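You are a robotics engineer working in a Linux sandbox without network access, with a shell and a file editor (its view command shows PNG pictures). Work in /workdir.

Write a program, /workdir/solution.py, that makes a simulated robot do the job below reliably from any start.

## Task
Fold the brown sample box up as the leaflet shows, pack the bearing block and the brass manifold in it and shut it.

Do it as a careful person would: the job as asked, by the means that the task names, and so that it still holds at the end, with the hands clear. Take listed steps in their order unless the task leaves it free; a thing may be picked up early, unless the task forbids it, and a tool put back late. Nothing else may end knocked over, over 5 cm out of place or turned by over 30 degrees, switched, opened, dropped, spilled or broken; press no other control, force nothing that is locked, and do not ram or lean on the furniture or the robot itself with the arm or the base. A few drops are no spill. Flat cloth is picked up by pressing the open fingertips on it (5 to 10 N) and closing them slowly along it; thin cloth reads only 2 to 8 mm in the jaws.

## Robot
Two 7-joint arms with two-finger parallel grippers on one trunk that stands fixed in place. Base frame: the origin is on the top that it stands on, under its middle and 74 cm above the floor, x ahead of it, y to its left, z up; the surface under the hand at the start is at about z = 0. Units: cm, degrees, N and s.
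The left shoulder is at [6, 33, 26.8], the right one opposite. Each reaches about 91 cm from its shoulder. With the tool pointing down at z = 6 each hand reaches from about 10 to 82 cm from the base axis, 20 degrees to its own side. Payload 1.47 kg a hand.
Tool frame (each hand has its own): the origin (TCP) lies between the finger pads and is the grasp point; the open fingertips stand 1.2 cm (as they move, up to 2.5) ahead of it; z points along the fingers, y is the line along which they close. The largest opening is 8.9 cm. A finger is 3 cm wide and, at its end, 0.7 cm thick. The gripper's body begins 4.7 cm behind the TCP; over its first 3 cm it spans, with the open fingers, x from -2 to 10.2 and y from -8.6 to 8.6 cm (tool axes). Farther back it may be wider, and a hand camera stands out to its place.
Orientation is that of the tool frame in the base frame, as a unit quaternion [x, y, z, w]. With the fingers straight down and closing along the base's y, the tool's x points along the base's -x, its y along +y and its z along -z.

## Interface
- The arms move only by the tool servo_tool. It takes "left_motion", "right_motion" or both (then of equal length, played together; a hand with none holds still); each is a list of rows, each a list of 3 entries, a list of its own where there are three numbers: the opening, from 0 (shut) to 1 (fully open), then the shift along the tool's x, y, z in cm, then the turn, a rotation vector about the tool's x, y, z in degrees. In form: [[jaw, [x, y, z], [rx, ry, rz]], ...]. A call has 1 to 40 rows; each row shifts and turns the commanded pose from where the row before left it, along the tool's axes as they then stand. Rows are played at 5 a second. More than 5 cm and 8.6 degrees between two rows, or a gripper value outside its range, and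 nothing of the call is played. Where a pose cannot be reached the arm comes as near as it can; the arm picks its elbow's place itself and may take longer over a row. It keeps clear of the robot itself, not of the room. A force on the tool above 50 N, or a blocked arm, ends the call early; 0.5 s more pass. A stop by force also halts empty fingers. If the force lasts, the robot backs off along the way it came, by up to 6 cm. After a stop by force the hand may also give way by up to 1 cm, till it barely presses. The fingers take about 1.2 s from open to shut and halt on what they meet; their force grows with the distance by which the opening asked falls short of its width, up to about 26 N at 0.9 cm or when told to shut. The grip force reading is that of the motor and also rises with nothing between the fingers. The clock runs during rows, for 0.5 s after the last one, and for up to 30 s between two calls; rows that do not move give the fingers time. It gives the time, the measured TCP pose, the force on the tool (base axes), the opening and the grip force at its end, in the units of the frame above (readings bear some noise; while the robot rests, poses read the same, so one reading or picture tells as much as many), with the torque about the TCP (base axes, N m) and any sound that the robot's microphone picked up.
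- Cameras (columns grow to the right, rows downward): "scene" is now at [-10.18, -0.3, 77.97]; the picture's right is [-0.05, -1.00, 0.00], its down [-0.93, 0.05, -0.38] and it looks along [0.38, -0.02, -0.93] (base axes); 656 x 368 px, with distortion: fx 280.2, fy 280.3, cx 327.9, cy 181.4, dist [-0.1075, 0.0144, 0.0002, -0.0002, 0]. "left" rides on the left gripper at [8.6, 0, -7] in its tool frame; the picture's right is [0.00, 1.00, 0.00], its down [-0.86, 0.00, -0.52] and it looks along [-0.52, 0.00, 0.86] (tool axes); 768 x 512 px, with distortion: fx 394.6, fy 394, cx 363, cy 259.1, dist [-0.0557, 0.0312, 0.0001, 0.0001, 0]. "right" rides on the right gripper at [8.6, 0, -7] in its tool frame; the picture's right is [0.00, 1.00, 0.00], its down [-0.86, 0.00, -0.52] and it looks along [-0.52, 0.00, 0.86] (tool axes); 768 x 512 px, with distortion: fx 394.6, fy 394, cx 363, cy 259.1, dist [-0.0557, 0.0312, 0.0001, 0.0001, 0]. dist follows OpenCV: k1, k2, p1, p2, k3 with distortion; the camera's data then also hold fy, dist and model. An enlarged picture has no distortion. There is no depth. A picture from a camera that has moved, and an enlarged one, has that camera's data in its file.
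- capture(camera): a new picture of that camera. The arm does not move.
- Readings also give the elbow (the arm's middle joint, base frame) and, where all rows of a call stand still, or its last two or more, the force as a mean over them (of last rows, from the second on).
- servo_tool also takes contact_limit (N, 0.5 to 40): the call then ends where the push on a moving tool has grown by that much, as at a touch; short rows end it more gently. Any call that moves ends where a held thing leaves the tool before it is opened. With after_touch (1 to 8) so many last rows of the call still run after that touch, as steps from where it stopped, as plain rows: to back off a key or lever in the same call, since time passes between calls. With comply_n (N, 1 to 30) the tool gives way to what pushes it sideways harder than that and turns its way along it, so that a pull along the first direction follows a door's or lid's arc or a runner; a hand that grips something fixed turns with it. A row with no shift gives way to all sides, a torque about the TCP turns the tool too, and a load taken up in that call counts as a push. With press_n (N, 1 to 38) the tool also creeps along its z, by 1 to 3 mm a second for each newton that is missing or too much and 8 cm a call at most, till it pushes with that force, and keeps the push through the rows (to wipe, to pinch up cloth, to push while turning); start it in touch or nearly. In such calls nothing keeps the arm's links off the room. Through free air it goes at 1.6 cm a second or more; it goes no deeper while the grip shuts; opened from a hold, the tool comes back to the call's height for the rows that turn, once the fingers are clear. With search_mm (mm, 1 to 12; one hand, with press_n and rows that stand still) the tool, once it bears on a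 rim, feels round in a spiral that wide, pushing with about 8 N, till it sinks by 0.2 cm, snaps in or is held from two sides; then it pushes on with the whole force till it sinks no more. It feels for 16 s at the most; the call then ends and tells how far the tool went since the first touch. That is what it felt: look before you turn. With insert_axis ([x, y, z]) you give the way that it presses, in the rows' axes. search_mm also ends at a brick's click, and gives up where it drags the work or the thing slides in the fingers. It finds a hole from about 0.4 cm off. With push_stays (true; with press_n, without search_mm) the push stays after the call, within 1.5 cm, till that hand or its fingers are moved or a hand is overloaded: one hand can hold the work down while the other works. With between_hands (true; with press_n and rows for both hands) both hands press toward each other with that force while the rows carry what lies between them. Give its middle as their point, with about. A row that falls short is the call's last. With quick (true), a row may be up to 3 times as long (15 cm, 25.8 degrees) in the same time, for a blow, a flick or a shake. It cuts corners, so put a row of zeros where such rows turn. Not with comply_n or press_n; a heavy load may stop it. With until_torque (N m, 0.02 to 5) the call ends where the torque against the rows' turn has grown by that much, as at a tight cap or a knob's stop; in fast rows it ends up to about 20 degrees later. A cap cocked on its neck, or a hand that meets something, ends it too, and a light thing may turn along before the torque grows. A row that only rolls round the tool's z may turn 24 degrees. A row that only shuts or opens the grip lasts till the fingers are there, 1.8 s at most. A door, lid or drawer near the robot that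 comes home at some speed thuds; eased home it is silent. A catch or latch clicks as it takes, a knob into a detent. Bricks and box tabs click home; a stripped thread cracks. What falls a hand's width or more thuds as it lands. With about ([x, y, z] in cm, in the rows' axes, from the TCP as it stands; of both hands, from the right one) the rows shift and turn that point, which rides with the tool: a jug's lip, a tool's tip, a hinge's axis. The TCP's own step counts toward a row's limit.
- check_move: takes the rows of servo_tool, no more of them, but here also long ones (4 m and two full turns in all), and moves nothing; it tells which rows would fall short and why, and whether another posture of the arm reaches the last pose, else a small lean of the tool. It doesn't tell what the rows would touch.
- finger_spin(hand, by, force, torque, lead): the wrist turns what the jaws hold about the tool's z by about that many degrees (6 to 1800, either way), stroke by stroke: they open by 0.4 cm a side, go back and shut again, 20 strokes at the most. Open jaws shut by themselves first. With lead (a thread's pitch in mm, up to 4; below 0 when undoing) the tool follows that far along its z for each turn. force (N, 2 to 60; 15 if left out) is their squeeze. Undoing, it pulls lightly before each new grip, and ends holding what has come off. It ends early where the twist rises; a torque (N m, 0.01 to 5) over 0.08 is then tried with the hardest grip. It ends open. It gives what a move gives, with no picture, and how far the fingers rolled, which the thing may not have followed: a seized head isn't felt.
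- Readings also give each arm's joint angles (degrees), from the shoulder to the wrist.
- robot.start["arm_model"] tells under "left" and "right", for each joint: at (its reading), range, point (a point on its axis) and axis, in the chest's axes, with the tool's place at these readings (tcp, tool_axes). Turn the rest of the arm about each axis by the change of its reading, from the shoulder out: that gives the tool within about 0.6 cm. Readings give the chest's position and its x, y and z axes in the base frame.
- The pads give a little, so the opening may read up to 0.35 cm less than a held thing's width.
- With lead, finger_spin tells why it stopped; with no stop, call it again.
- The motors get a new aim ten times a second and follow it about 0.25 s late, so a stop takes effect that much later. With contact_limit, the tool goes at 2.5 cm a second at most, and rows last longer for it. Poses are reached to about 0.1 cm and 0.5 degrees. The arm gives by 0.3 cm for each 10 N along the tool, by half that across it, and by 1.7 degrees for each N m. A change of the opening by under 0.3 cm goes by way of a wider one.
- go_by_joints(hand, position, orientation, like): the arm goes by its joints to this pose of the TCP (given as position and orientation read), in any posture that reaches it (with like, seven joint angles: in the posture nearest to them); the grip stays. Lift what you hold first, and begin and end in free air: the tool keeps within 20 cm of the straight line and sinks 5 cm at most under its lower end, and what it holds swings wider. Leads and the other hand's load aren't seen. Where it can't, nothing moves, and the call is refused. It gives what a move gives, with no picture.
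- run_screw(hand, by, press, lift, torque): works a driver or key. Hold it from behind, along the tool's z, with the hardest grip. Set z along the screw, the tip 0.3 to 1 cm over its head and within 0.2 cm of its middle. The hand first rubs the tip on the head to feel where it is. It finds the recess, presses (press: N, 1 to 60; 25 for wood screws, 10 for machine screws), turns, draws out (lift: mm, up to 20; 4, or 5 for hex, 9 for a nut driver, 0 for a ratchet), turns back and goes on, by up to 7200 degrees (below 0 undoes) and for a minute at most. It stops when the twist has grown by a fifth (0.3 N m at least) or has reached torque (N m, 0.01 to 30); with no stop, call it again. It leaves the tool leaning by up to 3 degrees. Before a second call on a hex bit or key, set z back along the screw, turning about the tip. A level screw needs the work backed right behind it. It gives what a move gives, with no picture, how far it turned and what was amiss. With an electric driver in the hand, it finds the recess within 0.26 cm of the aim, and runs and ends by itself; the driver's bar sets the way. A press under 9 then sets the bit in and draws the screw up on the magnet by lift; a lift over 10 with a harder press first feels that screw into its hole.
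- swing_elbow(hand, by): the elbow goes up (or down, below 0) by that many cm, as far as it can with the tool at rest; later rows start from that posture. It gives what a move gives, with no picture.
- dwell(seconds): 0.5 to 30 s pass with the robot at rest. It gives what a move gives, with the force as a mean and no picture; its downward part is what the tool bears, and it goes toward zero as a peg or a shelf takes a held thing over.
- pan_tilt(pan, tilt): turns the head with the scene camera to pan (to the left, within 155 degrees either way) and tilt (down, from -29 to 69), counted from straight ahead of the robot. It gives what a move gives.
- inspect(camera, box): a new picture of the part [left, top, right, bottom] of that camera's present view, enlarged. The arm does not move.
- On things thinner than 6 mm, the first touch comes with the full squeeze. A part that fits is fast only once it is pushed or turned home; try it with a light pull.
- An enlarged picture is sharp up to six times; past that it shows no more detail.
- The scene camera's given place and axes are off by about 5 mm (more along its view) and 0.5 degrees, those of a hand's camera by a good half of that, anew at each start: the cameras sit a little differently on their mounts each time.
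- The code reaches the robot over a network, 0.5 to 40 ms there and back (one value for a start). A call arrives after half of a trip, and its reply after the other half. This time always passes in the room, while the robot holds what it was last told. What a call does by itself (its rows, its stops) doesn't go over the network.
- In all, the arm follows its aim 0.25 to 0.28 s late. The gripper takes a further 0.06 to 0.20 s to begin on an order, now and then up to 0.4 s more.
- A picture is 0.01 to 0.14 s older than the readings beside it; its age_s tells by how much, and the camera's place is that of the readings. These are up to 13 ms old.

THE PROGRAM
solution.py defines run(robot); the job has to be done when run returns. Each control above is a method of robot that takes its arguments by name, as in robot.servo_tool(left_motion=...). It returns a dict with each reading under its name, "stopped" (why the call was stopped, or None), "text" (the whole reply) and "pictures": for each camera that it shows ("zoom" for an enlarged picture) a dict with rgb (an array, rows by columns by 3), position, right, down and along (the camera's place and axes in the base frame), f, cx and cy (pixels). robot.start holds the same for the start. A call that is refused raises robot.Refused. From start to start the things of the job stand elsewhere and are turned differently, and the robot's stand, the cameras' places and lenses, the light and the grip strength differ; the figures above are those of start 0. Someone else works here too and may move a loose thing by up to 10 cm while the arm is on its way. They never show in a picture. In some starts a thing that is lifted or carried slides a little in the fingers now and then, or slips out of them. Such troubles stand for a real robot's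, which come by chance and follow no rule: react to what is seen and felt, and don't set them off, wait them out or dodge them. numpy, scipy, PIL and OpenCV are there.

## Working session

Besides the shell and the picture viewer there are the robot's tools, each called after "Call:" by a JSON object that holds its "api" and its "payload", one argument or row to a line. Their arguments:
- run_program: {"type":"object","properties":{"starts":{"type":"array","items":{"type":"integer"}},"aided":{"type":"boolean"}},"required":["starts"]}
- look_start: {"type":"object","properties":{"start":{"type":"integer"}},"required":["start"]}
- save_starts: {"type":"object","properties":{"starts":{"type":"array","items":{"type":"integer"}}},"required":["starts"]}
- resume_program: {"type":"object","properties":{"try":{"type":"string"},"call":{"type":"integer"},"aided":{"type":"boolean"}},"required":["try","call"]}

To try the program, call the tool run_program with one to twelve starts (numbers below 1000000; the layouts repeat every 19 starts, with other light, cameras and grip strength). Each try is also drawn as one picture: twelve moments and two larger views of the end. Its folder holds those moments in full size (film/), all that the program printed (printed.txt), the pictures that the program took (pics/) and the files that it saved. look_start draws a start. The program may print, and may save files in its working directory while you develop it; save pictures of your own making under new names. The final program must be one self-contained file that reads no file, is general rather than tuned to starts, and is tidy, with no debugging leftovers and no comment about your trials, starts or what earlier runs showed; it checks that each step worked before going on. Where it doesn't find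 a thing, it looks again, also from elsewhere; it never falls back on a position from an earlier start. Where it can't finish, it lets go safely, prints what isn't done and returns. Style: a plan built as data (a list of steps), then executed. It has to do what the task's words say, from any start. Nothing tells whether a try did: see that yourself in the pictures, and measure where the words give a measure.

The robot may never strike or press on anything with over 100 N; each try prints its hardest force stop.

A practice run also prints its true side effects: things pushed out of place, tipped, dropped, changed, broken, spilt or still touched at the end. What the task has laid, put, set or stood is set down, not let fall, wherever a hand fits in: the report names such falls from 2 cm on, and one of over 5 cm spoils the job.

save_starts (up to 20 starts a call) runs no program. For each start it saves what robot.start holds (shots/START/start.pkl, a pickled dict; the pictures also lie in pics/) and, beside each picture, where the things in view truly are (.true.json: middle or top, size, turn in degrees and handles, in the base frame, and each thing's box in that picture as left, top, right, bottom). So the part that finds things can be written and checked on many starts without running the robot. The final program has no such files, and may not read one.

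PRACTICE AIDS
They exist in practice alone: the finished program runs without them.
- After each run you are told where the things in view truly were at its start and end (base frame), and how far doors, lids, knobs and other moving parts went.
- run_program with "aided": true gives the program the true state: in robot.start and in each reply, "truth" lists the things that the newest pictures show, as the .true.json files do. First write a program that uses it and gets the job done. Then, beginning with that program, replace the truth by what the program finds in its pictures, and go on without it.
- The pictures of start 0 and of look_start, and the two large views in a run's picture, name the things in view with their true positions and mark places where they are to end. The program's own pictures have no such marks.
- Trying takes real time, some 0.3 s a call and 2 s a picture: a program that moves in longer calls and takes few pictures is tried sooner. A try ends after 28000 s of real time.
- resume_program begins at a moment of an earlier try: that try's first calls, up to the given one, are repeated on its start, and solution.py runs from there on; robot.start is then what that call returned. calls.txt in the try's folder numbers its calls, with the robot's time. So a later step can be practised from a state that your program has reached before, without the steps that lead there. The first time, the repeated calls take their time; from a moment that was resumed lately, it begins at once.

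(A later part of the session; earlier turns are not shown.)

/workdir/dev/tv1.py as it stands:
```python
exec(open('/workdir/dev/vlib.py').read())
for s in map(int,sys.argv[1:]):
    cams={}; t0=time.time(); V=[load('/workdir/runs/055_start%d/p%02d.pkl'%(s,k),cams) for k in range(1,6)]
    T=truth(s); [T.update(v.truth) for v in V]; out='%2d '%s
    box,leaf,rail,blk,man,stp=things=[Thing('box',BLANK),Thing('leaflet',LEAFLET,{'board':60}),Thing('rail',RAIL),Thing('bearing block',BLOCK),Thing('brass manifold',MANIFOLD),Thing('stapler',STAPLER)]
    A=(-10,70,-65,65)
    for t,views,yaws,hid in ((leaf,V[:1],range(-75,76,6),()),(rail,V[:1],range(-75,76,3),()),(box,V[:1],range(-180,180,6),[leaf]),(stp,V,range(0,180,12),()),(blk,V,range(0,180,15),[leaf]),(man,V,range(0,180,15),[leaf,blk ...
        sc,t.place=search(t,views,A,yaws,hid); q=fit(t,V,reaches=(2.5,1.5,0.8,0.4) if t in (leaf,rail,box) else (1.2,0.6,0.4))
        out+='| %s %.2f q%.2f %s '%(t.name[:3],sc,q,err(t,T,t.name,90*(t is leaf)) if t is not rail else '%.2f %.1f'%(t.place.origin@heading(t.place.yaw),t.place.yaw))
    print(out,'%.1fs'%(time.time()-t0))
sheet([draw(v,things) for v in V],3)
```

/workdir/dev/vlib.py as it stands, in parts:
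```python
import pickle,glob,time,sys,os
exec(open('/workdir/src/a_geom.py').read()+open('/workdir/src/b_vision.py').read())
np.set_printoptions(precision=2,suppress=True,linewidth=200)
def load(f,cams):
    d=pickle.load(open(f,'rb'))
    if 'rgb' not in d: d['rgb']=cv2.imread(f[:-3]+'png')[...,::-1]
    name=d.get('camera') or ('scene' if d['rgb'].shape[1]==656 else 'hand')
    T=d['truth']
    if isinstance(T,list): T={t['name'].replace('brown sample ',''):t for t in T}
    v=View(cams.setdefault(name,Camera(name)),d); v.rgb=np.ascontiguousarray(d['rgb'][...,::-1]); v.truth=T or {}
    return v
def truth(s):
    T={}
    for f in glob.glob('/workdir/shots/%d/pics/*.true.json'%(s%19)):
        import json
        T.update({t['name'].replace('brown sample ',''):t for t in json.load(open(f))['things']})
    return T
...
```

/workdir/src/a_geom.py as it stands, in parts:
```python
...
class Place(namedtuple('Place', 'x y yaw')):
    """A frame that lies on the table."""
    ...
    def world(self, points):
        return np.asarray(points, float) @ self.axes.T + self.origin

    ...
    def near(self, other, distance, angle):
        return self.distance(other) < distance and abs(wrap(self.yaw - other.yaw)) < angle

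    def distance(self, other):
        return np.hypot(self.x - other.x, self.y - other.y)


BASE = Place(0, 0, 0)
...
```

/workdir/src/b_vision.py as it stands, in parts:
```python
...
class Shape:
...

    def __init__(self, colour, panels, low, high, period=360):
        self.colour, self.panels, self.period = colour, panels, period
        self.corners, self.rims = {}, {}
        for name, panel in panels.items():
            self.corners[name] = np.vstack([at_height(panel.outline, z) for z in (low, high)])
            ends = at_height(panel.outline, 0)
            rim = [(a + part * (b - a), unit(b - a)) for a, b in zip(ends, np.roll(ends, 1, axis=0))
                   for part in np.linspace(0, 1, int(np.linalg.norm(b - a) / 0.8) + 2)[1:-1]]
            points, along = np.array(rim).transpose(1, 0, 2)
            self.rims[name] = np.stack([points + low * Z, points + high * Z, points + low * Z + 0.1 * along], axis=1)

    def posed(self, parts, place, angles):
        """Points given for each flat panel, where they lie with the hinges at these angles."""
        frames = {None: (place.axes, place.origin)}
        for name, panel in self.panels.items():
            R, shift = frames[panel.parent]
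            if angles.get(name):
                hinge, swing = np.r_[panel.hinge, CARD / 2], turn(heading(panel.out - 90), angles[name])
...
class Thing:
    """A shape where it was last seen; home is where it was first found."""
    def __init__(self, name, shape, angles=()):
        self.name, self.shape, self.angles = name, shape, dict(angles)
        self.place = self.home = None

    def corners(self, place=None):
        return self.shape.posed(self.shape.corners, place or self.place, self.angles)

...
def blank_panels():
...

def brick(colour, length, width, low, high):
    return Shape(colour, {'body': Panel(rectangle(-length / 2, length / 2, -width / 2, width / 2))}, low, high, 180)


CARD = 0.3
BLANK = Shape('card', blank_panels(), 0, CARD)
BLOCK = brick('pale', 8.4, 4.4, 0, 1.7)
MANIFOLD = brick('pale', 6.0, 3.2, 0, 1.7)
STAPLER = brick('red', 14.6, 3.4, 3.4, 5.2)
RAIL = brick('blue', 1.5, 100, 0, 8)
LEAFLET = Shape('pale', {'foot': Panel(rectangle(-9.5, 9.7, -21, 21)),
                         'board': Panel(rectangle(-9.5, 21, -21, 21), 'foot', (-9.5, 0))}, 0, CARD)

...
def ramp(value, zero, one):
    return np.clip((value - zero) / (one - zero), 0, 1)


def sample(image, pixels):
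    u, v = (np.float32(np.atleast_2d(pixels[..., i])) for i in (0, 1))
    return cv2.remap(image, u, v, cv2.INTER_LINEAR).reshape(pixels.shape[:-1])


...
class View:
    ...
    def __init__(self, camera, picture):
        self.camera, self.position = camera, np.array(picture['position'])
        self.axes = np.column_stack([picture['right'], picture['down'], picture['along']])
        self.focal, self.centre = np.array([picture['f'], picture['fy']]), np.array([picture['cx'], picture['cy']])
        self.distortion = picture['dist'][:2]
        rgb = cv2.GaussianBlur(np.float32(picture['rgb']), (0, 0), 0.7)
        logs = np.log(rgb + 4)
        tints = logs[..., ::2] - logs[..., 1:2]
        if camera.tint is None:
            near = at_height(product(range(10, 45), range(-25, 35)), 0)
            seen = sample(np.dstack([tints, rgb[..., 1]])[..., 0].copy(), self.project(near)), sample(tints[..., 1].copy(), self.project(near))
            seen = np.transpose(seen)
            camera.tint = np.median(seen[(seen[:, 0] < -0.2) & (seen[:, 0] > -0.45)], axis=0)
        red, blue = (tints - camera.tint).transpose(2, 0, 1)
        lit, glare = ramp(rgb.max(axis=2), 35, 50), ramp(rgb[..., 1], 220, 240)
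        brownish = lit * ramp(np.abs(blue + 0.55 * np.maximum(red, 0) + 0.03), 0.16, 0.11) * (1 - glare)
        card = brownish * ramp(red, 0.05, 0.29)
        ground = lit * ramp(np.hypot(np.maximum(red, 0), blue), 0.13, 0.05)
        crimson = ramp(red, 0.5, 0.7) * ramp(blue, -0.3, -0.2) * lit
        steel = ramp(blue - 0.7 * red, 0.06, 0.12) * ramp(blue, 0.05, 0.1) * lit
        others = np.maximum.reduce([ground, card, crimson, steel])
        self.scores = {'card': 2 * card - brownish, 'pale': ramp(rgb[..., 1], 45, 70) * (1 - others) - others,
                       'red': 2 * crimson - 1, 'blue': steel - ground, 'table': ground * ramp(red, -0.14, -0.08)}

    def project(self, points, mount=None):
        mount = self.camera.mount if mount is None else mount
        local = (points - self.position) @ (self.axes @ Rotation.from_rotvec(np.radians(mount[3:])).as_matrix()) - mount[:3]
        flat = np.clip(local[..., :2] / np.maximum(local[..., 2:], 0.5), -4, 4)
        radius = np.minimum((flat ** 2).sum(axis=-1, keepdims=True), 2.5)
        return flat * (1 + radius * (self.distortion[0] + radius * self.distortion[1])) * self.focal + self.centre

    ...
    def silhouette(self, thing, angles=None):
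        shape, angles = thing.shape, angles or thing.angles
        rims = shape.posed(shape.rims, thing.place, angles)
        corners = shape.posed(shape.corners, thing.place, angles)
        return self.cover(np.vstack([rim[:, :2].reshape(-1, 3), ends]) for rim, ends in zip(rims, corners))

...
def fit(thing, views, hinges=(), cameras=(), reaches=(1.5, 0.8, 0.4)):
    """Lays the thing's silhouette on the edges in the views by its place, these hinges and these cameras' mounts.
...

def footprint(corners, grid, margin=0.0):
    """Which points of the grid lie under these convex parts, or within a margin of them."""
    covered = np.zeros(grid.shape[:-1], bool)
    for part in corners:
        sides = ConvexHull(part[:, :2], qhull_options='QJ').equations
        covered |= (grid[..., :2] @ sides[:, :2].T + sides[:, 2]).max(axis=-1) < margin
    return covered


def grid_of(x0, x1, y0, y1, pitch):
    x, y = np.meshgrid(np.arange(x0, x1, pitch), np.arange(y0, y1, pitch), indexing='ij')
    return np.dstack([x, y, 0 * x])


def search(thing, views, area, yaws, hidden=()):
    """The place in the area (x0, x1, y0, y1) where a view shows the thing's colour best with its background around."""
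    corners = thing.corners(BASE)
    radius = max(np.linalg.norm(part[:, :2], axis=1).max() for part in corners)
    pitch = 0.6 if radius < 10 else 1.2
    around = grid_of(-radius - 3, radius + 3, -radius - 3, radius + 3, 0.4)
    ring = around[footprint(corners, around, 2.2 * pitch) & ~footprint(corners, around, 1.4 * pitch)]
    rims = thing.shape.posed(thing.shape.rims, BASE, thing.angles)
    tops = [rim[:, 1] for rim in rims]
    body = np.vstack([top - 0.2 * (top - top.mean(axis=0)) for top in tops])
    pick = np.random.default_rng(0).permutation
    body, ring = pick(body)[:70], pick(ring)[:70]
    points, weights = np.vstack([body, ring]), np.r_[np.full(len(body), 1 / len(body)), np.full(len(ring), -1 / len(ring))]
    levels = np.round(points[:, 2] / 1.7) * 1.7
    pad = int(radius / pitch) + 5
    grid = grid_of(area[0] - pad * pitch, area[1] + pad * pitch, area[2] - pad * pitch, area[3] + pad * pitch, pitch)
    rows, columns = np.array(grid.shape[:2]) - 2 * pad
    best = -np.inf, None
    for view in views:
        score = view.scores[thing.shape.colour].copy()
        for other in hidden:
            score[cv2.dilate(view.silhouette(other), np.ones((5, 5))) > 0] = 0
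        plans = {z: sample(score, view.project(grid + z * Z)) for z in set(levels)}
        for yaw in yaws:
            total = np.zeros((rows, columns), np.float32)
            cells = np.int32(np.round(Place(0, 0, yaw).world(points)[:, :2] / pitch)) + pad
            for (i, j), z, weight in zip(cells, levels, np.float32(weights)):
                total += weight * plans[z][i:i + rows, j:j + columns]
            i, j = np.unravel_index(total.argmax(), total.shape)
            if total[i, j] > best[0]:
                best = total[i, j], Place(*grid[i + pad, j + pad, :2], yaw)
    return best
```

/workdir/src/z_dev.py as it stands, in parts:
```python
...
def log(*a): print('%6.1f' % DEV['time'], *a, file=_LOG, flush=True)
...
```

View /workdir/v/a.png

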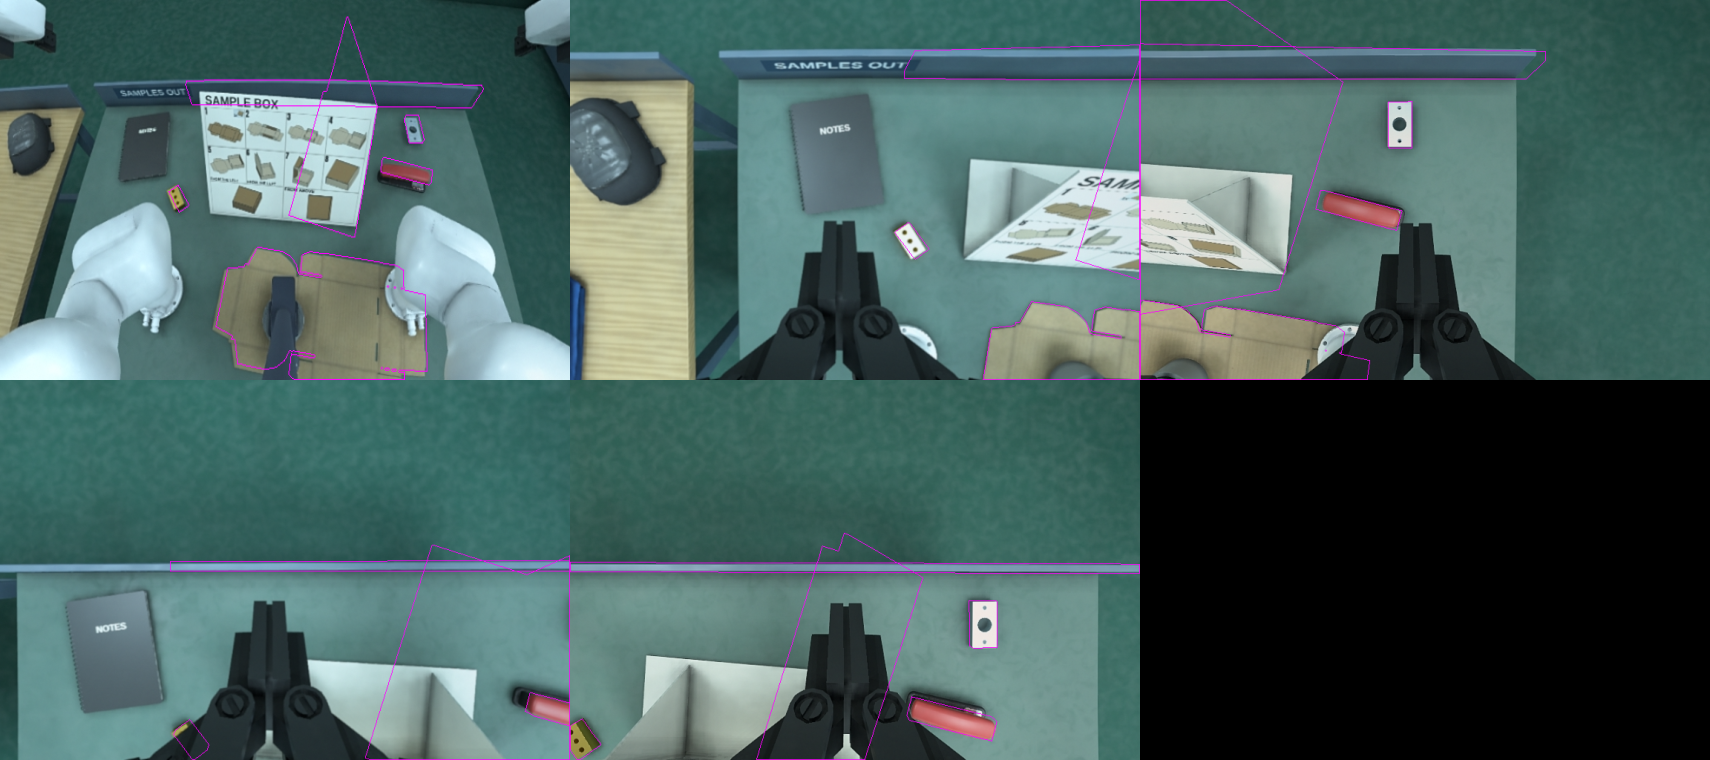

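```bash
cd /workdir; python3 - <<'E'
s=open('src/b_vision.py').read()
i=s.index('def search(')
s=s[:i]+'''def search(thing, views, area, yaws, hidden=()):
    """The likeliest places in the area (x0, x1, y0, y1): a view shows the thing's colour there and its background around."""
    shape = thing.shape
    body, ring = (np.vstack(shape.posed(points, BASE, thing.angles)) for points in (shape.within, shape.without))
    pick = np.random.default_rng(0).permutation
    body, ring = pick(body)[:80], pick(ring)[:80]
    points, weights = np.vstack([body, ring]), np.r_[np.full(len(body), 1 / len(body)), np.full(len(ring), -1 / len(ring))]
    levels, pitch = np.round(points[:, 2].clip(0) / 0.85) * 0.85, shape.grain
    pad = int(np.linalg.norm(points, axis=1).max() / pitch) + 2
    grid = grid_of(area[0] - pad * pitch, area[1] + pad * pitch, area[2] - pad * pitch, area[3] + pad * pitch, pitch)
    rows, columns = np.array(grid.shape[:2]) - 2 * pad
    found = []
    for view in views:
        score = view.scores[shape.colour].copy()
        for other in hidden:
            score[cv2.dilate(view.silhouette(other), np.ones((5, 5))) > 0] = 0
        plans = {z: sample(score, view.project(grid + z * Z)) for z in set(levels)}
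        for yaw in yaws:
            total = np.zeros((rows, columns), np.float32)
            cells = np.int32(np.round(Place(0, 0, yaw).world(points)[:, :2] / pitch)) + pad
            for (i, j), z, weight in zip(cells, levels, np.float32(weights)):
                total += weight * plans[z][i:i + rows, j:j + columns]
            i, j = np.unravel_index(total.argmax(), total.shape)
            found.append((total[i, j], Place(*grid[i + pad, j + pad, :2], yaw)))
    best = []
    for score, place in sorted(found, reverse=True):
        if score > 0.4 and not any(place.near(other, 3, 20) for other in best):
            best.append(place)
    return best[:4]


def find(thing, views, area, yaws, hidden=(), hinges=()):
    """Searches for the thing and fits it. Returns whether it was found; if not, it stays where it was."""
    before, fits = (thing.place, thing.angles), []
    for place in search(thing, views, area, yaws, hidden):
        thing.place, thing.angles = place, before[1]
        share = fit(thing, views, hinges, reaches=thing.shape.grain * np.array([2.5, 2, 1.5, 0.8]))
        fits.append((share, thing.place, thing.angles))
        if share > 0.85:
            break
    share, place, angles = max(fits, key=lambda entry: entry[0], default=(0, None, None))
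    thing.place, thing.angles = (place, angles) if share > AGREED else before
    thing.share = share, len(fits)  #D
    return share > AGREED


'''
s=s.replace('''    def __init__(self, colour, panels, low, high, period=360):
        self.colour, self.panels, self.period = colour, panels, period
        self.corners, self.rims = {}, {}
''','''    def __init__(self, colour, panels, low, high, grain, period=360):
        self.colour, self.panels, self.grain, self.period = colour, panels, grain, period
        self.corners, self.rims, self.within, self.without = {}, {}, {}, {}
''')
s=s.replace("int(np.linalg.norm(b - a) / 0.8) + 2)[1:-1]]","int(np.linalg.norm(b - a) / (0.7 * grain)) + 2)[1:-1]]")
s=s.replace('''points + low * Z + 0.1 * along], axis=1)
''','''points + low * Z + 0.1 * along], axis=1)
            outward = np.cross(along, Z)
            outward *= grain * np.sign(((points - ends.mean(axis=0)) * outward).sum(axis=1, keepdims=True))
            self.within[name] = np.vstack([points - outward + z * Z for z in (low, high)])
            self.without[name] = np.vstack([points + 1.3 * outward + z * Z for z in (low, high)])
        for name, points in self.without.items():
            self.without[name] = points[~footprint(self.corners.values(), points, grain / 2)]
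''')
s=s.replace("def brick(colour, length, width, low, high):","def brick(colour, length, width, low, high, grain=0.5):").replace("low, high, 180)","low, high, grain, 180)")
s=s.replace("blank_panels(), 0, CARD)","blank_panels(), 0, CARD, 1.1)").replace("(-9.5, 0))}, 0, CARD)","(-9.5, 0))}, 0, CARD, 1.4)").replace("brick('blue', 1.5, 100, 0, 8)","brick('blue', 1.0, 100, 0, 8, 1.0)")
s=s.replace("CARD = 0.3\n","CARD = 0.3\nAGREED = 0.6                     # share of a silhouette that has to agree with the views\n")
# footprint and grid go to the geometry
i=s.index('def footprint('); j=s.index('def search(')
g=open('src/a_geom.py').read()+s[i:j]; s=s[:i]+s[j:]
open('src/a_geom.py','w').write(g); open('src/b_vision.py','w').write(s)
t=open('dev/tv1.py').read()
t=t.replace("sc,t.place=search(t,views,A,yaws,hid); q=fit(t,V,reaches=(2.5,1.5,0.8,0.4) if t in (leaf,rail,box) else (1.2,0.6,0.4))","find(t,V,A,yaws,[h for h in hid if h.place]); q,sc=t.share").replace("%s %.2f q","%s %d q").replace("if t is not rail else","if t is not rail or not t.place else")
open('dev/tv1.py','w').write(t)
E
python3 dev/tv1.py 0 2 5 6 7 9 10 11 14 1 8 16
```

```text
 0 | lea 1 q1.00 -0.09 -0.09  -0.5 | rai 1 q1.00 60.52 -0.3 | box 1 q0.86  0.40  0.08  -0.3 | sta 4 q0.64 -0.13  0.13  -2.4 | bea 4 q0.62 -0.30  0.39   2.0 | bra 2 q0.92 -0.15  0.49   0.8  1.7s
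 2 | lea 1 q0.93 -0.18 -0.56   0.3 | rai 4 q0.85 65.59 -0.0 | box 4 q0.75  0.25 -0.60   0.1 | sta 4 q0.80 -0.24 -0.88  -1.2 | bea 1 q0.98 -0.34 -0.40   0.5 | bra 4 q0.74  0.22 -1.15   3.8  1.9s
 5 | lea 1 q0.91  0.18  0.15  -0.2 | rai 1 q0.98 65.98 -0.0 | box 1 q0.85  0.47 -0.06   0.0 | sta 4 q0.44 n/a | bea 4 q0.69 -6.30 60.29 -29.8 | bra 4 q0.58 n/a  1.8s
 6 | lea 1 q0.96 -0.02 -0.31   0.1 | rai 4 q0.77 50.66 -45.2 | box 4 q0.83  0.13 -0.37   0.9 | sta 4 q0.55 n/a | bea 4 q0.80  0.10 -0.21   0.2 | bra 1 q1.00 -0.23 -0.17  -0.1  2.1s
 7 | lea 1 q0.96 -0.11  0.40   0.9 | rai 4 q0.75 50.36 -45.2 | box 4 q0.80  0.24  0.39   0.5 | sta 4 q0.69  0.80  0.19  -1.5 | bea 4 q0.61  0.16  0.10  -0.2 | bra 1 q0.99 -0.15  0.33   0.6  2.1s
 9 | lea 1 q0.94  0.52 -0.08   0.2 | rai 1 q0.99 66.13 0.0 | box 4 q0.84  0.77 -0.01  -0.7 | sta 4 q0.56 n/a | bea 4 q0.83  0.52  0.23  -1.0 | bra 1 q0.94  0.53 -0.27   0.1  2.0s
10 | lea 1 q0.96 -0.26  0.08   0.3 | rai 1 q0.98 65.57 0.1 | box 4 q0.66  0.22 -0.04   0.9 | sta 4 q0.84  0.28  0.52   0.1 | bea 1 q0.85 -0.07 -0.24  -0.3 | bra 1 q0.92 -0.46  0.60   2.2  1.9s
11 | lea 1 q1.00 -0.04  0.02   0.1 | rai 1 q0.96 60.50 0.1 | box 4 q0.80  0.43  0.42  -0.2 | sta 1 q0.90  0.17  0.47  -1.3 | bea 1 q0.95 -0.04 -0.03  -0.0 | bra 4 q0.72  1.07  0.55  -0.1  1.9s
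14 | lea 1 q1.00 -0.31  0.03   0.1 | rai 1 q0.95 65.54 0.0 | box 4 q0.81  0.15 -0.01   0.7 | sta 1 q0.95  0.03  0.27  -0.8 | bea 4 q0.81 -0.04  0.09  -0.6 | bra 1 q1.00 -0.13 -0.04   1.1  1.9s
 1 | lea 1 q0.99  0.12 -0.28  -0.3 | rai 1 q1.00 60.79 -0.1 | box 4 q0.79  0.45 -0.13   0.4 | sta 1 q0.93  0.26  0.04  -1.7 | bea 1 q0.99  0.14 -0.56   0.6 | bra 1 q0.97  0.20 -0.55   3.9  1.8s
 8 | lea 1 q0.97 -0.32 -0.21   0.1 | rai 1 q0.98 65.39 0.0 | box 1 q0.90 -0.06 -0.21   0.1 | sta 4 q0.57 n/a | bea 4 q0.84 -0.14 -0.22  -0.2 | bra 4 q0.66 -15.15 -13.67 -82.5  1.8s
16 | lea 1 q0.90 -0.18 -0.06   0.2 | rai 1 q0.94 60.88 0.0 | box 4 q0.68  0.10 -0.56  -0.8 | sta 4 q0.60 n/a | bea 4 q0.48 n/a | bra 4 q0.49 n/a  2.1s
```

```bash
cd /workdir; python3 - <<'E'
s=open('src/b_vision.py').read()
s=s.replace("found.append((total[i, j], Place(*grid[i + pad, j + pad, :2], yaw)))","found.append((total[i, j] + 0.2 * view.camera.trust, Place(*grid[i + pad, j + pad, :2], yaw), view))")
i=s.index("    best = []\n    for score, place in sorted")
s=s[:i]+'''    best = []
    for score, place, view in sorted(found, key=lambda entry: -entry[0]):
        if score > 0.6 and not any(view is seen_in and place.near(other, 3, 20) for _, other, seen_in in best):
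            best.append((score, place, view))
    return best[:5]


def find(thing, views, area, yaws, hidden=(), hinges=()):
    """Searches for the thing and fits it. Returns whether it was found; if not, it stays where it was."""
    angles, fits = thing.angles, [(0, thing.place, thing.angles)]
    for score, place, view in search(thing, views, area, yaws, hidden):
        thing.place, thing.angles = place, angles
        share = fit(thing, [view], hinges, reaches=thing.shape.grain * np.array([2.5, 2, 1.5, 0.8]))
        if share > AGREED:
            fits.append((share + score / 2, thing.place, thing.angles))
            thing.share = getattr(thing, 'share', []) + [(round(share, 2), round(float(score), 2), view.camera.name[0], np.round(thing.place))]  #D
    merit, thing.place, thing.angles = max(fits, key=lambda entry: entry[0])
    return merit > 0


'''
s=s.replace("AGREED = 0.6 ","AGREED = 0.7 ")
open('src/b_vision.py','w').write(s)
t=open('dev/tv1.py').read()
t=t.replace("q,sc=t.share","sh=getattr(t,'share',[(0,0,'-',0)]); q,sc,w,_=max(sh,key=lambda e:e[0]+e[1]/2); oth=[e[:3] for e in sh if t.place and t is not rail and Place(*e[3]).distance(t.place)>3]").replace("%s %d q%.2f %s '%(t.name[:3],sc,q,","%s%s %.2f q%.2f%s %s '%(t.name[:3],oth or '',sc,q,w,")
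open('dev/tv1.py','w').write(t)
E
python3 dev/tv1.py 0 2 5 6 7 9 10 11 14 1 8 16
```

```text
 0 | lea 1.38 q1.00l -0.15 -0.15  -0.0 | rai 2.08 q1.00l 60.69 -0.2 | box 1.32 q0.87s -0.30  0.48   0.5 | sta 1.76 q0.98l  0.26  0.08  -2.7 | bea 1.70 q1.00l -0.12 -0.44  -1.0 | bra 1.26 q0.78l -14.56  4.98 -38.1  1.8s
 2 | lea 1.54 q1.00s  0.56  0.92   0.5 | rai 2.11 q1.00l 65.88 0.1 | box 1.71 q1.00s  0.35  1.13  -0.0 | sta 1.75 q0.85r -0.34 -0.95  -0.1 | bea 2.17 q1.00r -0.35 -0.37   0.2 | bra 1.56 q1.00r  0.31 -1.09   0.5  1.9s
 5 | lea 1.59 q1.00s  0.63  0.51  -0.4 | rai 1.96 q1.00l 65.97 -0.1 | box 1.42 q0.99s  0.61  0.47  -0.5 | sta 1.71 q0.81r  0.79  1.26  -1.4 | bea 1.57 q0.98r  0.31  0.79   0.6 | bra 1.69 q1.00l  0.01  0.42   0.2  1.8s
 6 | lea 1.57 q0.95s -0.40  0.46  -0.6 | rai 1.46 q0.98r 50.72 -45.0 | box[(np.float64(0.78), 1.4, 's')] 1.62 q0.99s  0.14  0.35   0.2 | sta 1.37 q0.96s n/a | bea 1.90 q1.00r  0.10 -0.26   0.3 | bra 1.70 q1.00l -0.04 -0.27  -1.6  1.9s
 7 | lea 1.40 q1.00l -0.13  0.69   0.5 | rai 1.45 q0.99r 50.35 -45.2 | box[(np.float64(0.71), 1.32, 's')] 1.81 q0.84l  0.21  0.44   0.5 | sta 1.37 q0.98s  0.20 -0.24   1.1 | bea 1.76 q1.00r  0.14  0.13  -0.2 | bra 1.50 q1.00l  0.01  0.28   0.0  1.8s
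 9 | lea 1.54 q1.00s -0.31 -1.03   0.8 | rai 1.78 q1.00l 66.29 0.2 | box 1.57 q0.97s -0.20 -1.22  -0.2 | sta 1.69 q0.82r  0.74  1.21  -1.3 | bea 1.82 q1.00r  0.60  0.17  -1.4 | bra 1.83 q1.00l  0.57 -0.20   0.4  1.8s
10 | lea 1.38 q0.99s  0.28  0.94  -0.4 | rai 2.11 q0.97r 65.85 0.1 | box 1.55 q0.99s  0.36  1.30  -0.1 | sta 1.70 q1.00l -0.28  0.28  -2.2 | bea 2.15 q1.00r  0.20 -0.12  -0.1 | bra 0.00 q0.00- n/a  1.8s
11 | lea 1.56 q1.00s  1.34  0.23   0.8 | rai 2.15 q1.00r 60.63 -0.1 | box 1.63 q0.97s  1.20 -0.02   0.1 | sta 1.84 q0.98r  0.20  0.27  -2.8 | bea 2.15 q1.00r -0.07 -0.01  -0.1 | bra 1.15 q1.00s  0.95  0.31   2.5  1.9s
14 | lea 1.49 q1.00s  0.45  0.31   0.8 | rai 2.06 q1.00r 65.71 0.0 | box 1.49 q0.93s  0.85 -0.06   1.0 | sta 1.91 q0.98r  0.01  0.14  -2.8 | bea 2.14 q1.00r -0.04  0.03  -0.5 | bra 1.67 q1.00l -0.38 -0.05  -0.6  1.8s
 1 | lea 1.49 q1.00s -0.20  0.22  -0.7 | rai 2.05 q1.00l 60.87 0.1 | box 1.32 q0.92s -0.03  0.67   0.1 | sta 1.80 q0.98r  0.13 -0.30  -2.8 | bea 2.19 q1.00r  0.21 -0.44   0.2 | bra 1.39 q1.00s  0.29  0.32  -2.1  1.8s
 8 | lea 1.44 q1.00s -1.60 -0.06  -1.5 | rai 1.97 q1.00l 65.49 0.0 | box 1.51 q0.99s -1.11  0.46  -0.2 | sta 1.80 q0.88l -0.11  0.11  -2.8 | bea 2.17 q1.00r -0.24 -0.30   0.4 | bra 0.00 q0.00- n/a  1.7s
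16 | lea 1.43 q0.92s  0.66 -0.58   0.4 | rai 2.03 q1.00l 60.71 -0.1 | box 1.02 q0.87s  0.99 -0.82  -0.0 | sta 1.83 q1.00l -0.23 -0.31  -2.7 | bea 1.91 q1.00r  0.07  0.79  -0.1 | bra 1.07 q1.00l  0.17  0.25   3.9  1.8s
```

```bash
cd /workdir; cat > dev/tv2.py <<'E'
exec(open('/workdir/dev/vlib.py').read())
ims=[]
for s in (0,8,10,16):
    cams={}; V=[load('/workdir/runs/055_start%d/p%02d.pkl'%(s,k),cams) for k in range(1,6)]
    T=truth(s); [T.update(v.truth) for v in V]; c=np.array(T['brass manifold']['centre'])
    for v in V[:2]:
        u=v.project(c).astype(int); sl=np.s_[max(0,u[1]-40):u[1]+40,u[0]-40:u[0]+40]
        ims+=[cv2.resize(v.rgb[sl],(200,200)),cv2.resize(np.uint8(127+127*v.scores['pale'][sl])[...,None].repeat(3,2),(200,200))]
    print(s,[(round(float(a),2),np.round(b),w.camera.name) for a,b,w in search(Thing('m',MANIFOLD),V,(-10,70,-65,65),range(0,180,15))])
cv2.imwrite('/workdir/v/a.png',np.vstack([np.hstack(ims[:8]),np.hstack(ims[8:])]))
E
python3 dev/tv2.py
```

```text
0 [(1.33, array([ 48., -12.,  75.]), 'left'), (1.28, array([ 48., -12.,  45.]), 'left'), (1.27, array([38., 45., 75.]), 'left'), (1.26, array([10., 30., 45.]), 'left'), (1.24, array([ 53., -13.,  75.]), 'right')]
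8 [(1.35, array([10., 30., 45.]), 'left'), (1.3, array([ 55., -12., 105.]), 'right'), (1.28, array([ 60., -10., 105.]), 'left'), (1.28, array([ 55., -12., 135.]), 'right'), (1.19, array([ 60., -11., 105.]), 'left')]
10 [(1.4, array([57., -8., 45.]), 'left'), (1.37, array([58., -8., 45.]), 'right'), (1.32, array([30., 34., 75.]), 'left'), (1.3, array([ 38.,  10., 105.]), 'left'), (1.29, array([38.,  7., 90.]), 'left')]
16 [(1.24, array([52., -2., 15.]), 'right'), (1.19, array([ 26., -10.,  90.]), 'left'), (1.19, array([29., 29., 75.]), 'left'), (1.18, array([51., -4., 45.]), 'left'), (1.18, array([52., -2., 45.]), 'right')]
```

View /workdir/v/a.png

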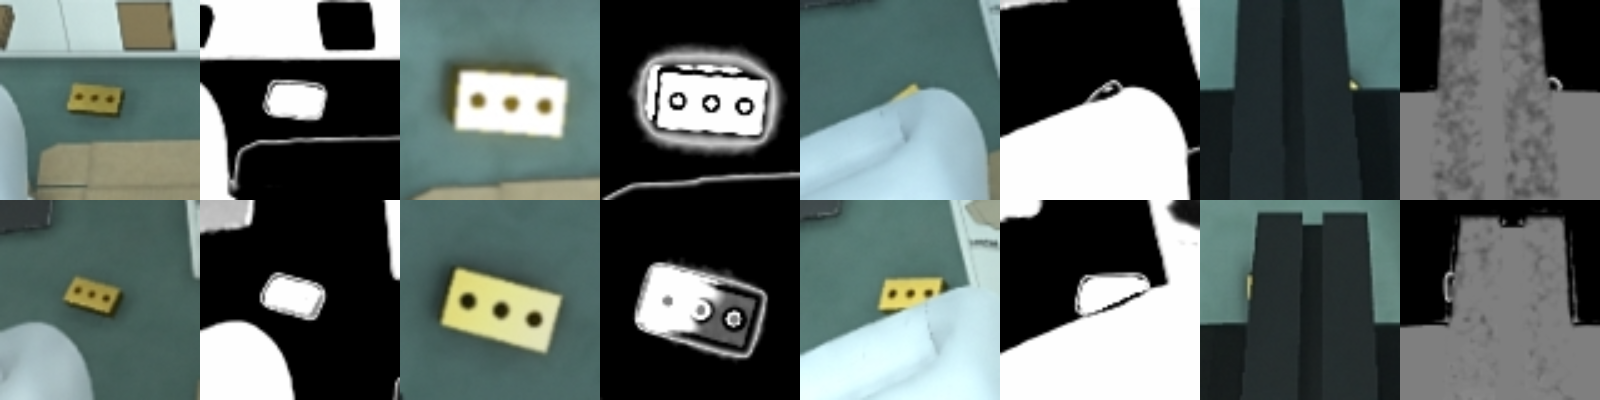

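```bash
cd /workdir; for f in e13 e14 e15 e16 e17; do echo "== $f"; sed -n '/^def run/,$p' dev/$f.py | cut -c1-260; done; ls runs | tail -42 | tr '\n' ' '
```

```text
== e13
def run(robot):
    b=Bot(robot); h='left'; b.angles(h,update=True); b.setbox((27.2,-33.6),1)
    for k in range(5):
        b.shift(h,[0,0,-0.25],0.25,rest=3); b.show(h,'press'); log(b.last.get('heard'))
        if b.F(h)[2]>14: break
    T=b.angles(h); log(T.keys())
    b.shift(h,[0,0,3.5],0.5); b.angles(h)
== e14
def run(robot):
    b=Bot(robot); h='left'; b.angles(h,update=True)
    R=down(0,6,90); pin=padpt(R,hv(-90),4); I=lambda a:b.W([0,28.9+3.4*cosd(a)-0.15*sind(a),0.15+3.4*sind(a)],R,pin)
    b.move(h,[(*b.W([0,27,8],R,pin),4/OPEN),I(115)])
    for a in (70,62,56,50,45,40,35,30):
        b.move(h,[I(c) for c in np.linspace(95,a,5)],rest=3); b.show(h,a); b.move(h,[I(85),I(112)]); T=b.angles(h)
        if T['box lid flap']['now']<93.5: break
    b.shift(h,[0,2,7])
    b.move(h,[b.W([-12,32,14],down(90,6,180))]); lean_on(b,'right',30)
    wall(b,h,(-8.2,23.5),180,4.45,-90,top=153,secs=6,go=False,lap=1.3)
    b.move(h,[b.W([-5,34,14],down(45)),b.W([0,34,14],down(0))])
    unhold(b,'right',[0,8,14]); strip(b,'right'); b.angles('left',update=True)
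    def A(a):
        Q=Rax([1,0,0],a); Q1=Rax([1,0,0],a-min(12,a*0.3))
        return b.W(np.array([0,8.15,0.15])+Q1@np.array([0,5.55,0])+Q@np.array([0,15.2-0.1,1.6]),Rax([1,0,0],a*0.7)@down(0,2,-90))
    b.move(h,[(*b.W([0,28.7,8],down(0,2,-90)),3/OPEN),A(0)]); b.grip(h,0)
    b.move(h,[A(a) for a in np.linspace(0,55,12)],rest=8); b.show(h,'55'); b.angles(h)
    b.move(h,[A(a) for a in np.linspace(55,25,6)]); b.grip(h,3/OPEN); b.grip(h,3/OPEN); b.shift(h,[0,-2,6]); b.angles(h+' scene')
    b.move(h,[(*b.W([0,38,20],down(0,15,90)),0),b.W([0,34,6],down(0,50,90))]); b.angles(h)
== e15
def run(robot):
    b=Bot(robot); h='left'; g='right'; b.angles(h,update=True)
    def H(lam,d): 
        R=down(-90,lam,-90); return b.W(np.array([0,-8.25,5.85])+R[:,2]*d,R,TIP+[-0.45,0,0])
    p,R=b.cmd[g]; b.move(g,[(p+[0,0,3],R),H(20,-4),H(20,-0.5),H(20,0.35)],rest=3); b.show(g,'horn',True)
    S=lambda *a:lidpose(b,*a)
    b.move(h,[b.W([0,31,2.5],down(0,50,90)),b.W([0,26.3,2.5],down(0,50,90))]); b.show(h,'under')
    b.move(h,[S(7+70*t,17+75*t,12.8+1.0*t,50-25*t) for t in np.linspace(0,1,16)],rest=4); b.show(h,'up'); b.show(g); b.angles(h+' scene')
    b.move(h,[S(60,75,13.8,30),S(45,55,13.8,40),S(45,50,9,45)]); b.angles(h,'back')
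    b.move(h,[S(45+45*t,55+60*t,9+1.0*t,45-20*t) for t in np.linspace(0,1,11)[1:]],rest=2); b.show(h,'up'); b.angles(h)
    r=lambda a:np.interp(a,[115,180],[10,11])
    b.move(h,[S(90,a,r(a)) for a in np.linspace(115,157,9)[1:]],rest=2); b.show(h,157); b.show(g); b.angles(h+' '+g)
    b.move(g,[H(l,0.35) for l in (16,12,8,4,0)],rest=2); b.show(h); b.show(g); b.angles(h)
    for lo,hi in ((157,163),(163,170),(170,176),(176,181)):
        b.move(h,[S(90,a,r(a)) for a in np.linspace(lo,hi,5)[1:]],rest=2); b.show(h,hi); b.angles(h); log(b.last.get('heard'))
        if hi==170: b.move(g,[H(l,0.35) for l in (5,10,15,20)],rest=2)
    b.shift(h,[0,0,-0.3],0.15,rest=10); b.show(h,'press'); b.angles(h); log(b.last.get('heard'))
    b.shift(h,[0,0,3],0.5); b.angles(h)
== e16
def run(robot):
    b=Bot(robot); g='right'; h='left'; b.angles(g,update=True)
    R=down(0); b.move(g,[(*b.W([0,-7.8,8],R),3/OPEN),b.W([0,-7.8,3],R)]); b.grip(g,0)
    unhold(b,h,[0,14,14]); b.move(g,[b.W([0,-7.8,3.1],R),b.W([0,-20,3.1],R)],1.5); b.angles(h+' '+g,update=True)
    b.move(h,[b.W([0,37,14],down(0,30,90)),b.W([0,37,2],down(0,50,90))])
    def T(a): Q=Rax([1,0,0],a); return b.W(np.array([0,-8.3,0])+Q@np.array([0,0.5,3.1]),Q@R)
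    b.move(g,[T(a) for a in (4,8,12)],rest=2); b.show(g,'tilt'); b.angles(h+' scene')
    b.move(h,[b.W([0,30,2],down(0,50,90))]); b.move(g,[T(a) for a in (8,4,0)],rest=1); b.angles(h)
    U=lambda ph:under(b,(8.15,0.15),25.25,ph,np.interp(ph,[12,90],[3.4,1.5]),np.interp(ph,[12,90],[50,20]))
    b.move(h,[U(a) for a in np.linspace(13,55,9)],rest=1); b.show(h,55); b.angles(h)
    b.move(h,[U(a) for a in np.linspace(60,103,9)],rest=6); b.show(h,103); b.angles(h+' scene')
    b.move(h,[U(a) for a in np.linspace(95,40,8)]+[b.W([4,40,16],down(45,20,90))]); 
    b.grip(g,3/OPEN); b.grip(g,3/OPEN); b.shift(g,[0,0,14]); TT=b.angles(g+' scene',update=True)
    bw=TT['box back wall']['now']; l=TT['box lid']['now']; v=5.55*hv(bw)[:2]+5.3*hv(bw+l)[:2]; r=np.linalg.norm(v); a0=np.degrees(np.arctan2(v[1],v[0])); log(bw,l,r,a0)
    Rh=down(0,15,-90); A=lambda a:b.W([0,8.15+r*cosd(a)-0.6*sind(a),0.4+r*sind(a)],Rh)
    b.move(g,[(*b.W([0,8,18],Rh),0),A(a0+12)]); b.move(g,[A(a) for a in np.linspace(a0,2,10)],rest=2); b.show(g,'rock'); lidframe(b,h+' scene')
    b.move(g,[b.W([0,19,1.2],Rh)]); hold(b,g,(0,19),Rh,go=False); lidframe(b,h)
    b.move(h,[b.W([8,36,14],down(90,6,0))])
    wall(b,h,(8.2,23.5),0,4.45,90,top=153,secs=6,go=False,lap=1.3,upd=lidframe)
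    b.move(h,[b.W([6,34,12],down(90)),b.W([-12,34,12],down(90,6,180))]); lean_on(b,g,30)
    wall(b,h,(-8.2,23.5),180,4.45,-90,top=153,secs=6,go=False,lap=1.3,upd=lidframe)
    b.move(h,[b.W([-4,36,12],down(45)),b.W([0,36,9],down(0,6,90))]); lean_on(b,g,30)
    wall(b,h,(0,28.9),90,4.5,-90,top=95,secs=1,go=False,lap=1.3,upd=lidframe)
    b.move(h,[b.W([0,40,16],down(0,6,90))]); b.angles(h+' scene')
== e17
def run(robot):
    b=Bot(robot); t0=time.time(); log('wall',t0)
    b.both({h:[(np.r_[b.cmd[h][0][:2],38],b.cmd[h][1])] for h in HANDS})
    log('rise',b.last['time'],time.time()-t0)
    order=sorted(HANDS,key=lambda h:-abs(b.cmd[h][0][1]))
    for h in order:
        s=1 if h=='left' else -1
        b.goto(h,np.array([14,58*s,38]),down(150*s)); b.show(h,'park',True)
    b.last=robot.pan_tilt(pan=0,tilt=66); log('pan',b.last['time'],time.time()-t0,b.last['pictures'].keys())
    for c in ('scene','left','right'): b.pic(c,'a_'+c); log(c,b.seen['time'],time.time()-t0)
    for h,s in (('right',-1),('left',1)):
        b.goto(h,np.array([44,26*s,38]),down(0)@Rax([0,1,0],20)); b.show(h,'far',True); b.pic(h,'b_'+h)
    log('end',b.last['time'],time.time()-t0,time.time())
030_start13 031_start13 032_start13 033_start13 034_start13 035_start13 036_start13 037_start13 038_start13 039_start13 040_start13 041_start13 042_start13 043_start13 044_start13 045_start13 046_start13 047_start13 048_start13 049_start13 050_start13 051_start10 051_start14 051_start16 051_start5 051_start6 051_start8 052_start13 053_start13 054_start13 055_start0 055_start1 055_start10 055_start11 055_start14 055_start16 055_start2 055_start5 055_start6 055_start7 055_start8 055_start9 
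```

```bash
cd /workdir; python3 - <<'E'
s=open('src/b_vision.py').read()
i=s.index("        rgb = cv2.GaussianBlur"); j=s.index("    def project(")
s=s[:i]+'''        rgb = cv2.GaussianBlur(np.float32(picture['rgb']), (0, 0), 0.7)
        logs, light = np.log(rgb + 4), rgb[..., 1]
        tints = logs[..., ::2] - logs[..., 1:2]
        if camera.tint is None:
            pixels = self.project(grid_of(10, 45, -25, 35, 1))
            seen = np.dstack([sample(tints[..., i].copy(), pixels) for i in (0, 1)])
            camera.tint = np.median(seen[np.abs(seen[..., 0] + 0.32) < 0.12], axis=0)
        red, blue = (tints - camera.tint).transpose(2, 0, 1)
        lit = ramp(rgb.max(axis=2), 35, 50)
        ground = lit * ramp(np.hypot(np.maximum(red, 0), blue), 0.13, 0.05)
        table = ground * ramp(red, -0.14, -0.08)
        brownish = lit * ramp(np.abs(blue + 0.55 * np.maximum(red, 0) + 0.03), 0.16, 0.11) * ramp(light, 240, 220)
        glare = ramp(light / (np.vdot(light, table) + 1e4) * (table.sum() + 70), 1.5, 1.7)
        crimson = lit * ramp(red, 0.5, 0.7) * ramp(blue, -0.3, -0.2)
        steel = lit * ramp(blue - 0.7 * red, 0.06, 0.12) * ramp(blue, 0.05, 0.1)
        others = np.maximum.reduce([ground, brownish * (1 - glare), crimson, steel])
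        self.scores = {'card': brownish * (2 * ramp(red, 0.05, 0.29) - 1), 'red': 2 * crimson - 1, 'blue': steel - ground,
                       'pale': ramp(light, 45, 70) * (1 - others) - others, 'table': table}

'''+s[j:]
s=s.replace("red, blue = (tints - camera.tint).transpose(2, 0, 1)","red, blue = np.float32(tints - camera.tint).transpose(2, 0, 1)")
open('src/b_vision.py','w').write(s)
E
python3 dev/tv1.py 0 2 5 6 7 9 10 11 14 1 8 16 | sed 's/.*| sta/sta/'
```

```text
sta 1.76 q0.98l  0.26  0.08  -2.7 | bea 1.79 q0.98l -0.12 -0.42  -0.9 | bra[(np.float64(0.81), 1.13, 'l')] 1.67 q1.00l  0.13 -0.13   0.7  1.9s
sta 1.75 q0.85r -0.34 -0.95  -0.1 | bea 2.18 q1.00r -0.34 -0.35   0.0 | bra 1.68 q1.00l  0.02 -0.31  -0.2  1.9s
sta 1.71 q0.81r  0.79  1.26  -1.4 | bea 1.59 q1.00s  0.75  0.60  -0.7 | bra 1.84 q1.00l  0.03  0.28   0.1  2.0s
sta 1.37 q0.96s n/a | bea 1.91 q1.00r  0.11 -0.28   0.3 | bra 1.94 q1.00l -0.08 -0.30  -0.6  1.9s
sta 1.37 q0.98s  0.20 -0.24   1.1 | bea 1.80 q1.00r  0.15  0.12  -0.1 | bra 1.95 q1.00l -0.10  0.35   0.0  1.8s
sta 1.69 q0.82r  0.74  1.21  -1.3 | bea 1.92 q1.00r  0.54  0.13  -1.4 | bra 1.92 q1.00l  0.59 -0.21  -0.4  1.9s
sta 1.70 q1.00l -0.28  0.28  -2.2 | bea 2.18 q1.00r  0.18 -0.13  -0.3 | bra 2.11 q1.00l -0.32  0.30  -0.4  1.9s
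sta 1.84 q0.98r  0.20  0.27  -2.8 | bea 2.15 q1.00r -0.07 -0.01  -0.1 | bra 1.65 q1.00l  0.13  0.25   0.3  1.9s
sta 1.91 q0.98r  0.01  0.14  -2.8 | bea 2.16 q1.00r -0.03  0.03  -0.4 | bra 1.80 q1.00l -0.36 -0.06  -0.6  1.9s
sta 1.80 q0.98r  0.13 -0.30  -2.8 | bea 2.18 q1.00r  0.22 -0.43   0.1 | bra 1.93 q1.00l  0.09 -0.22  -0.2  1.9s
sta 1.80 q0.88l -0.11  0.11  -2.8 | bea 2.19 q1.00r -0.23 -0.31   0.3 | bra 1.34 q0.78l -15.05 -13.51 -82.0  1.8s
sta 1.83 q1.00l -0.23 -0.31  -2.7 | bea 1.95 q1.00l -0.12 -0.46  -0.3 | bra 0.00 q0.00- n/a  1.9s
```

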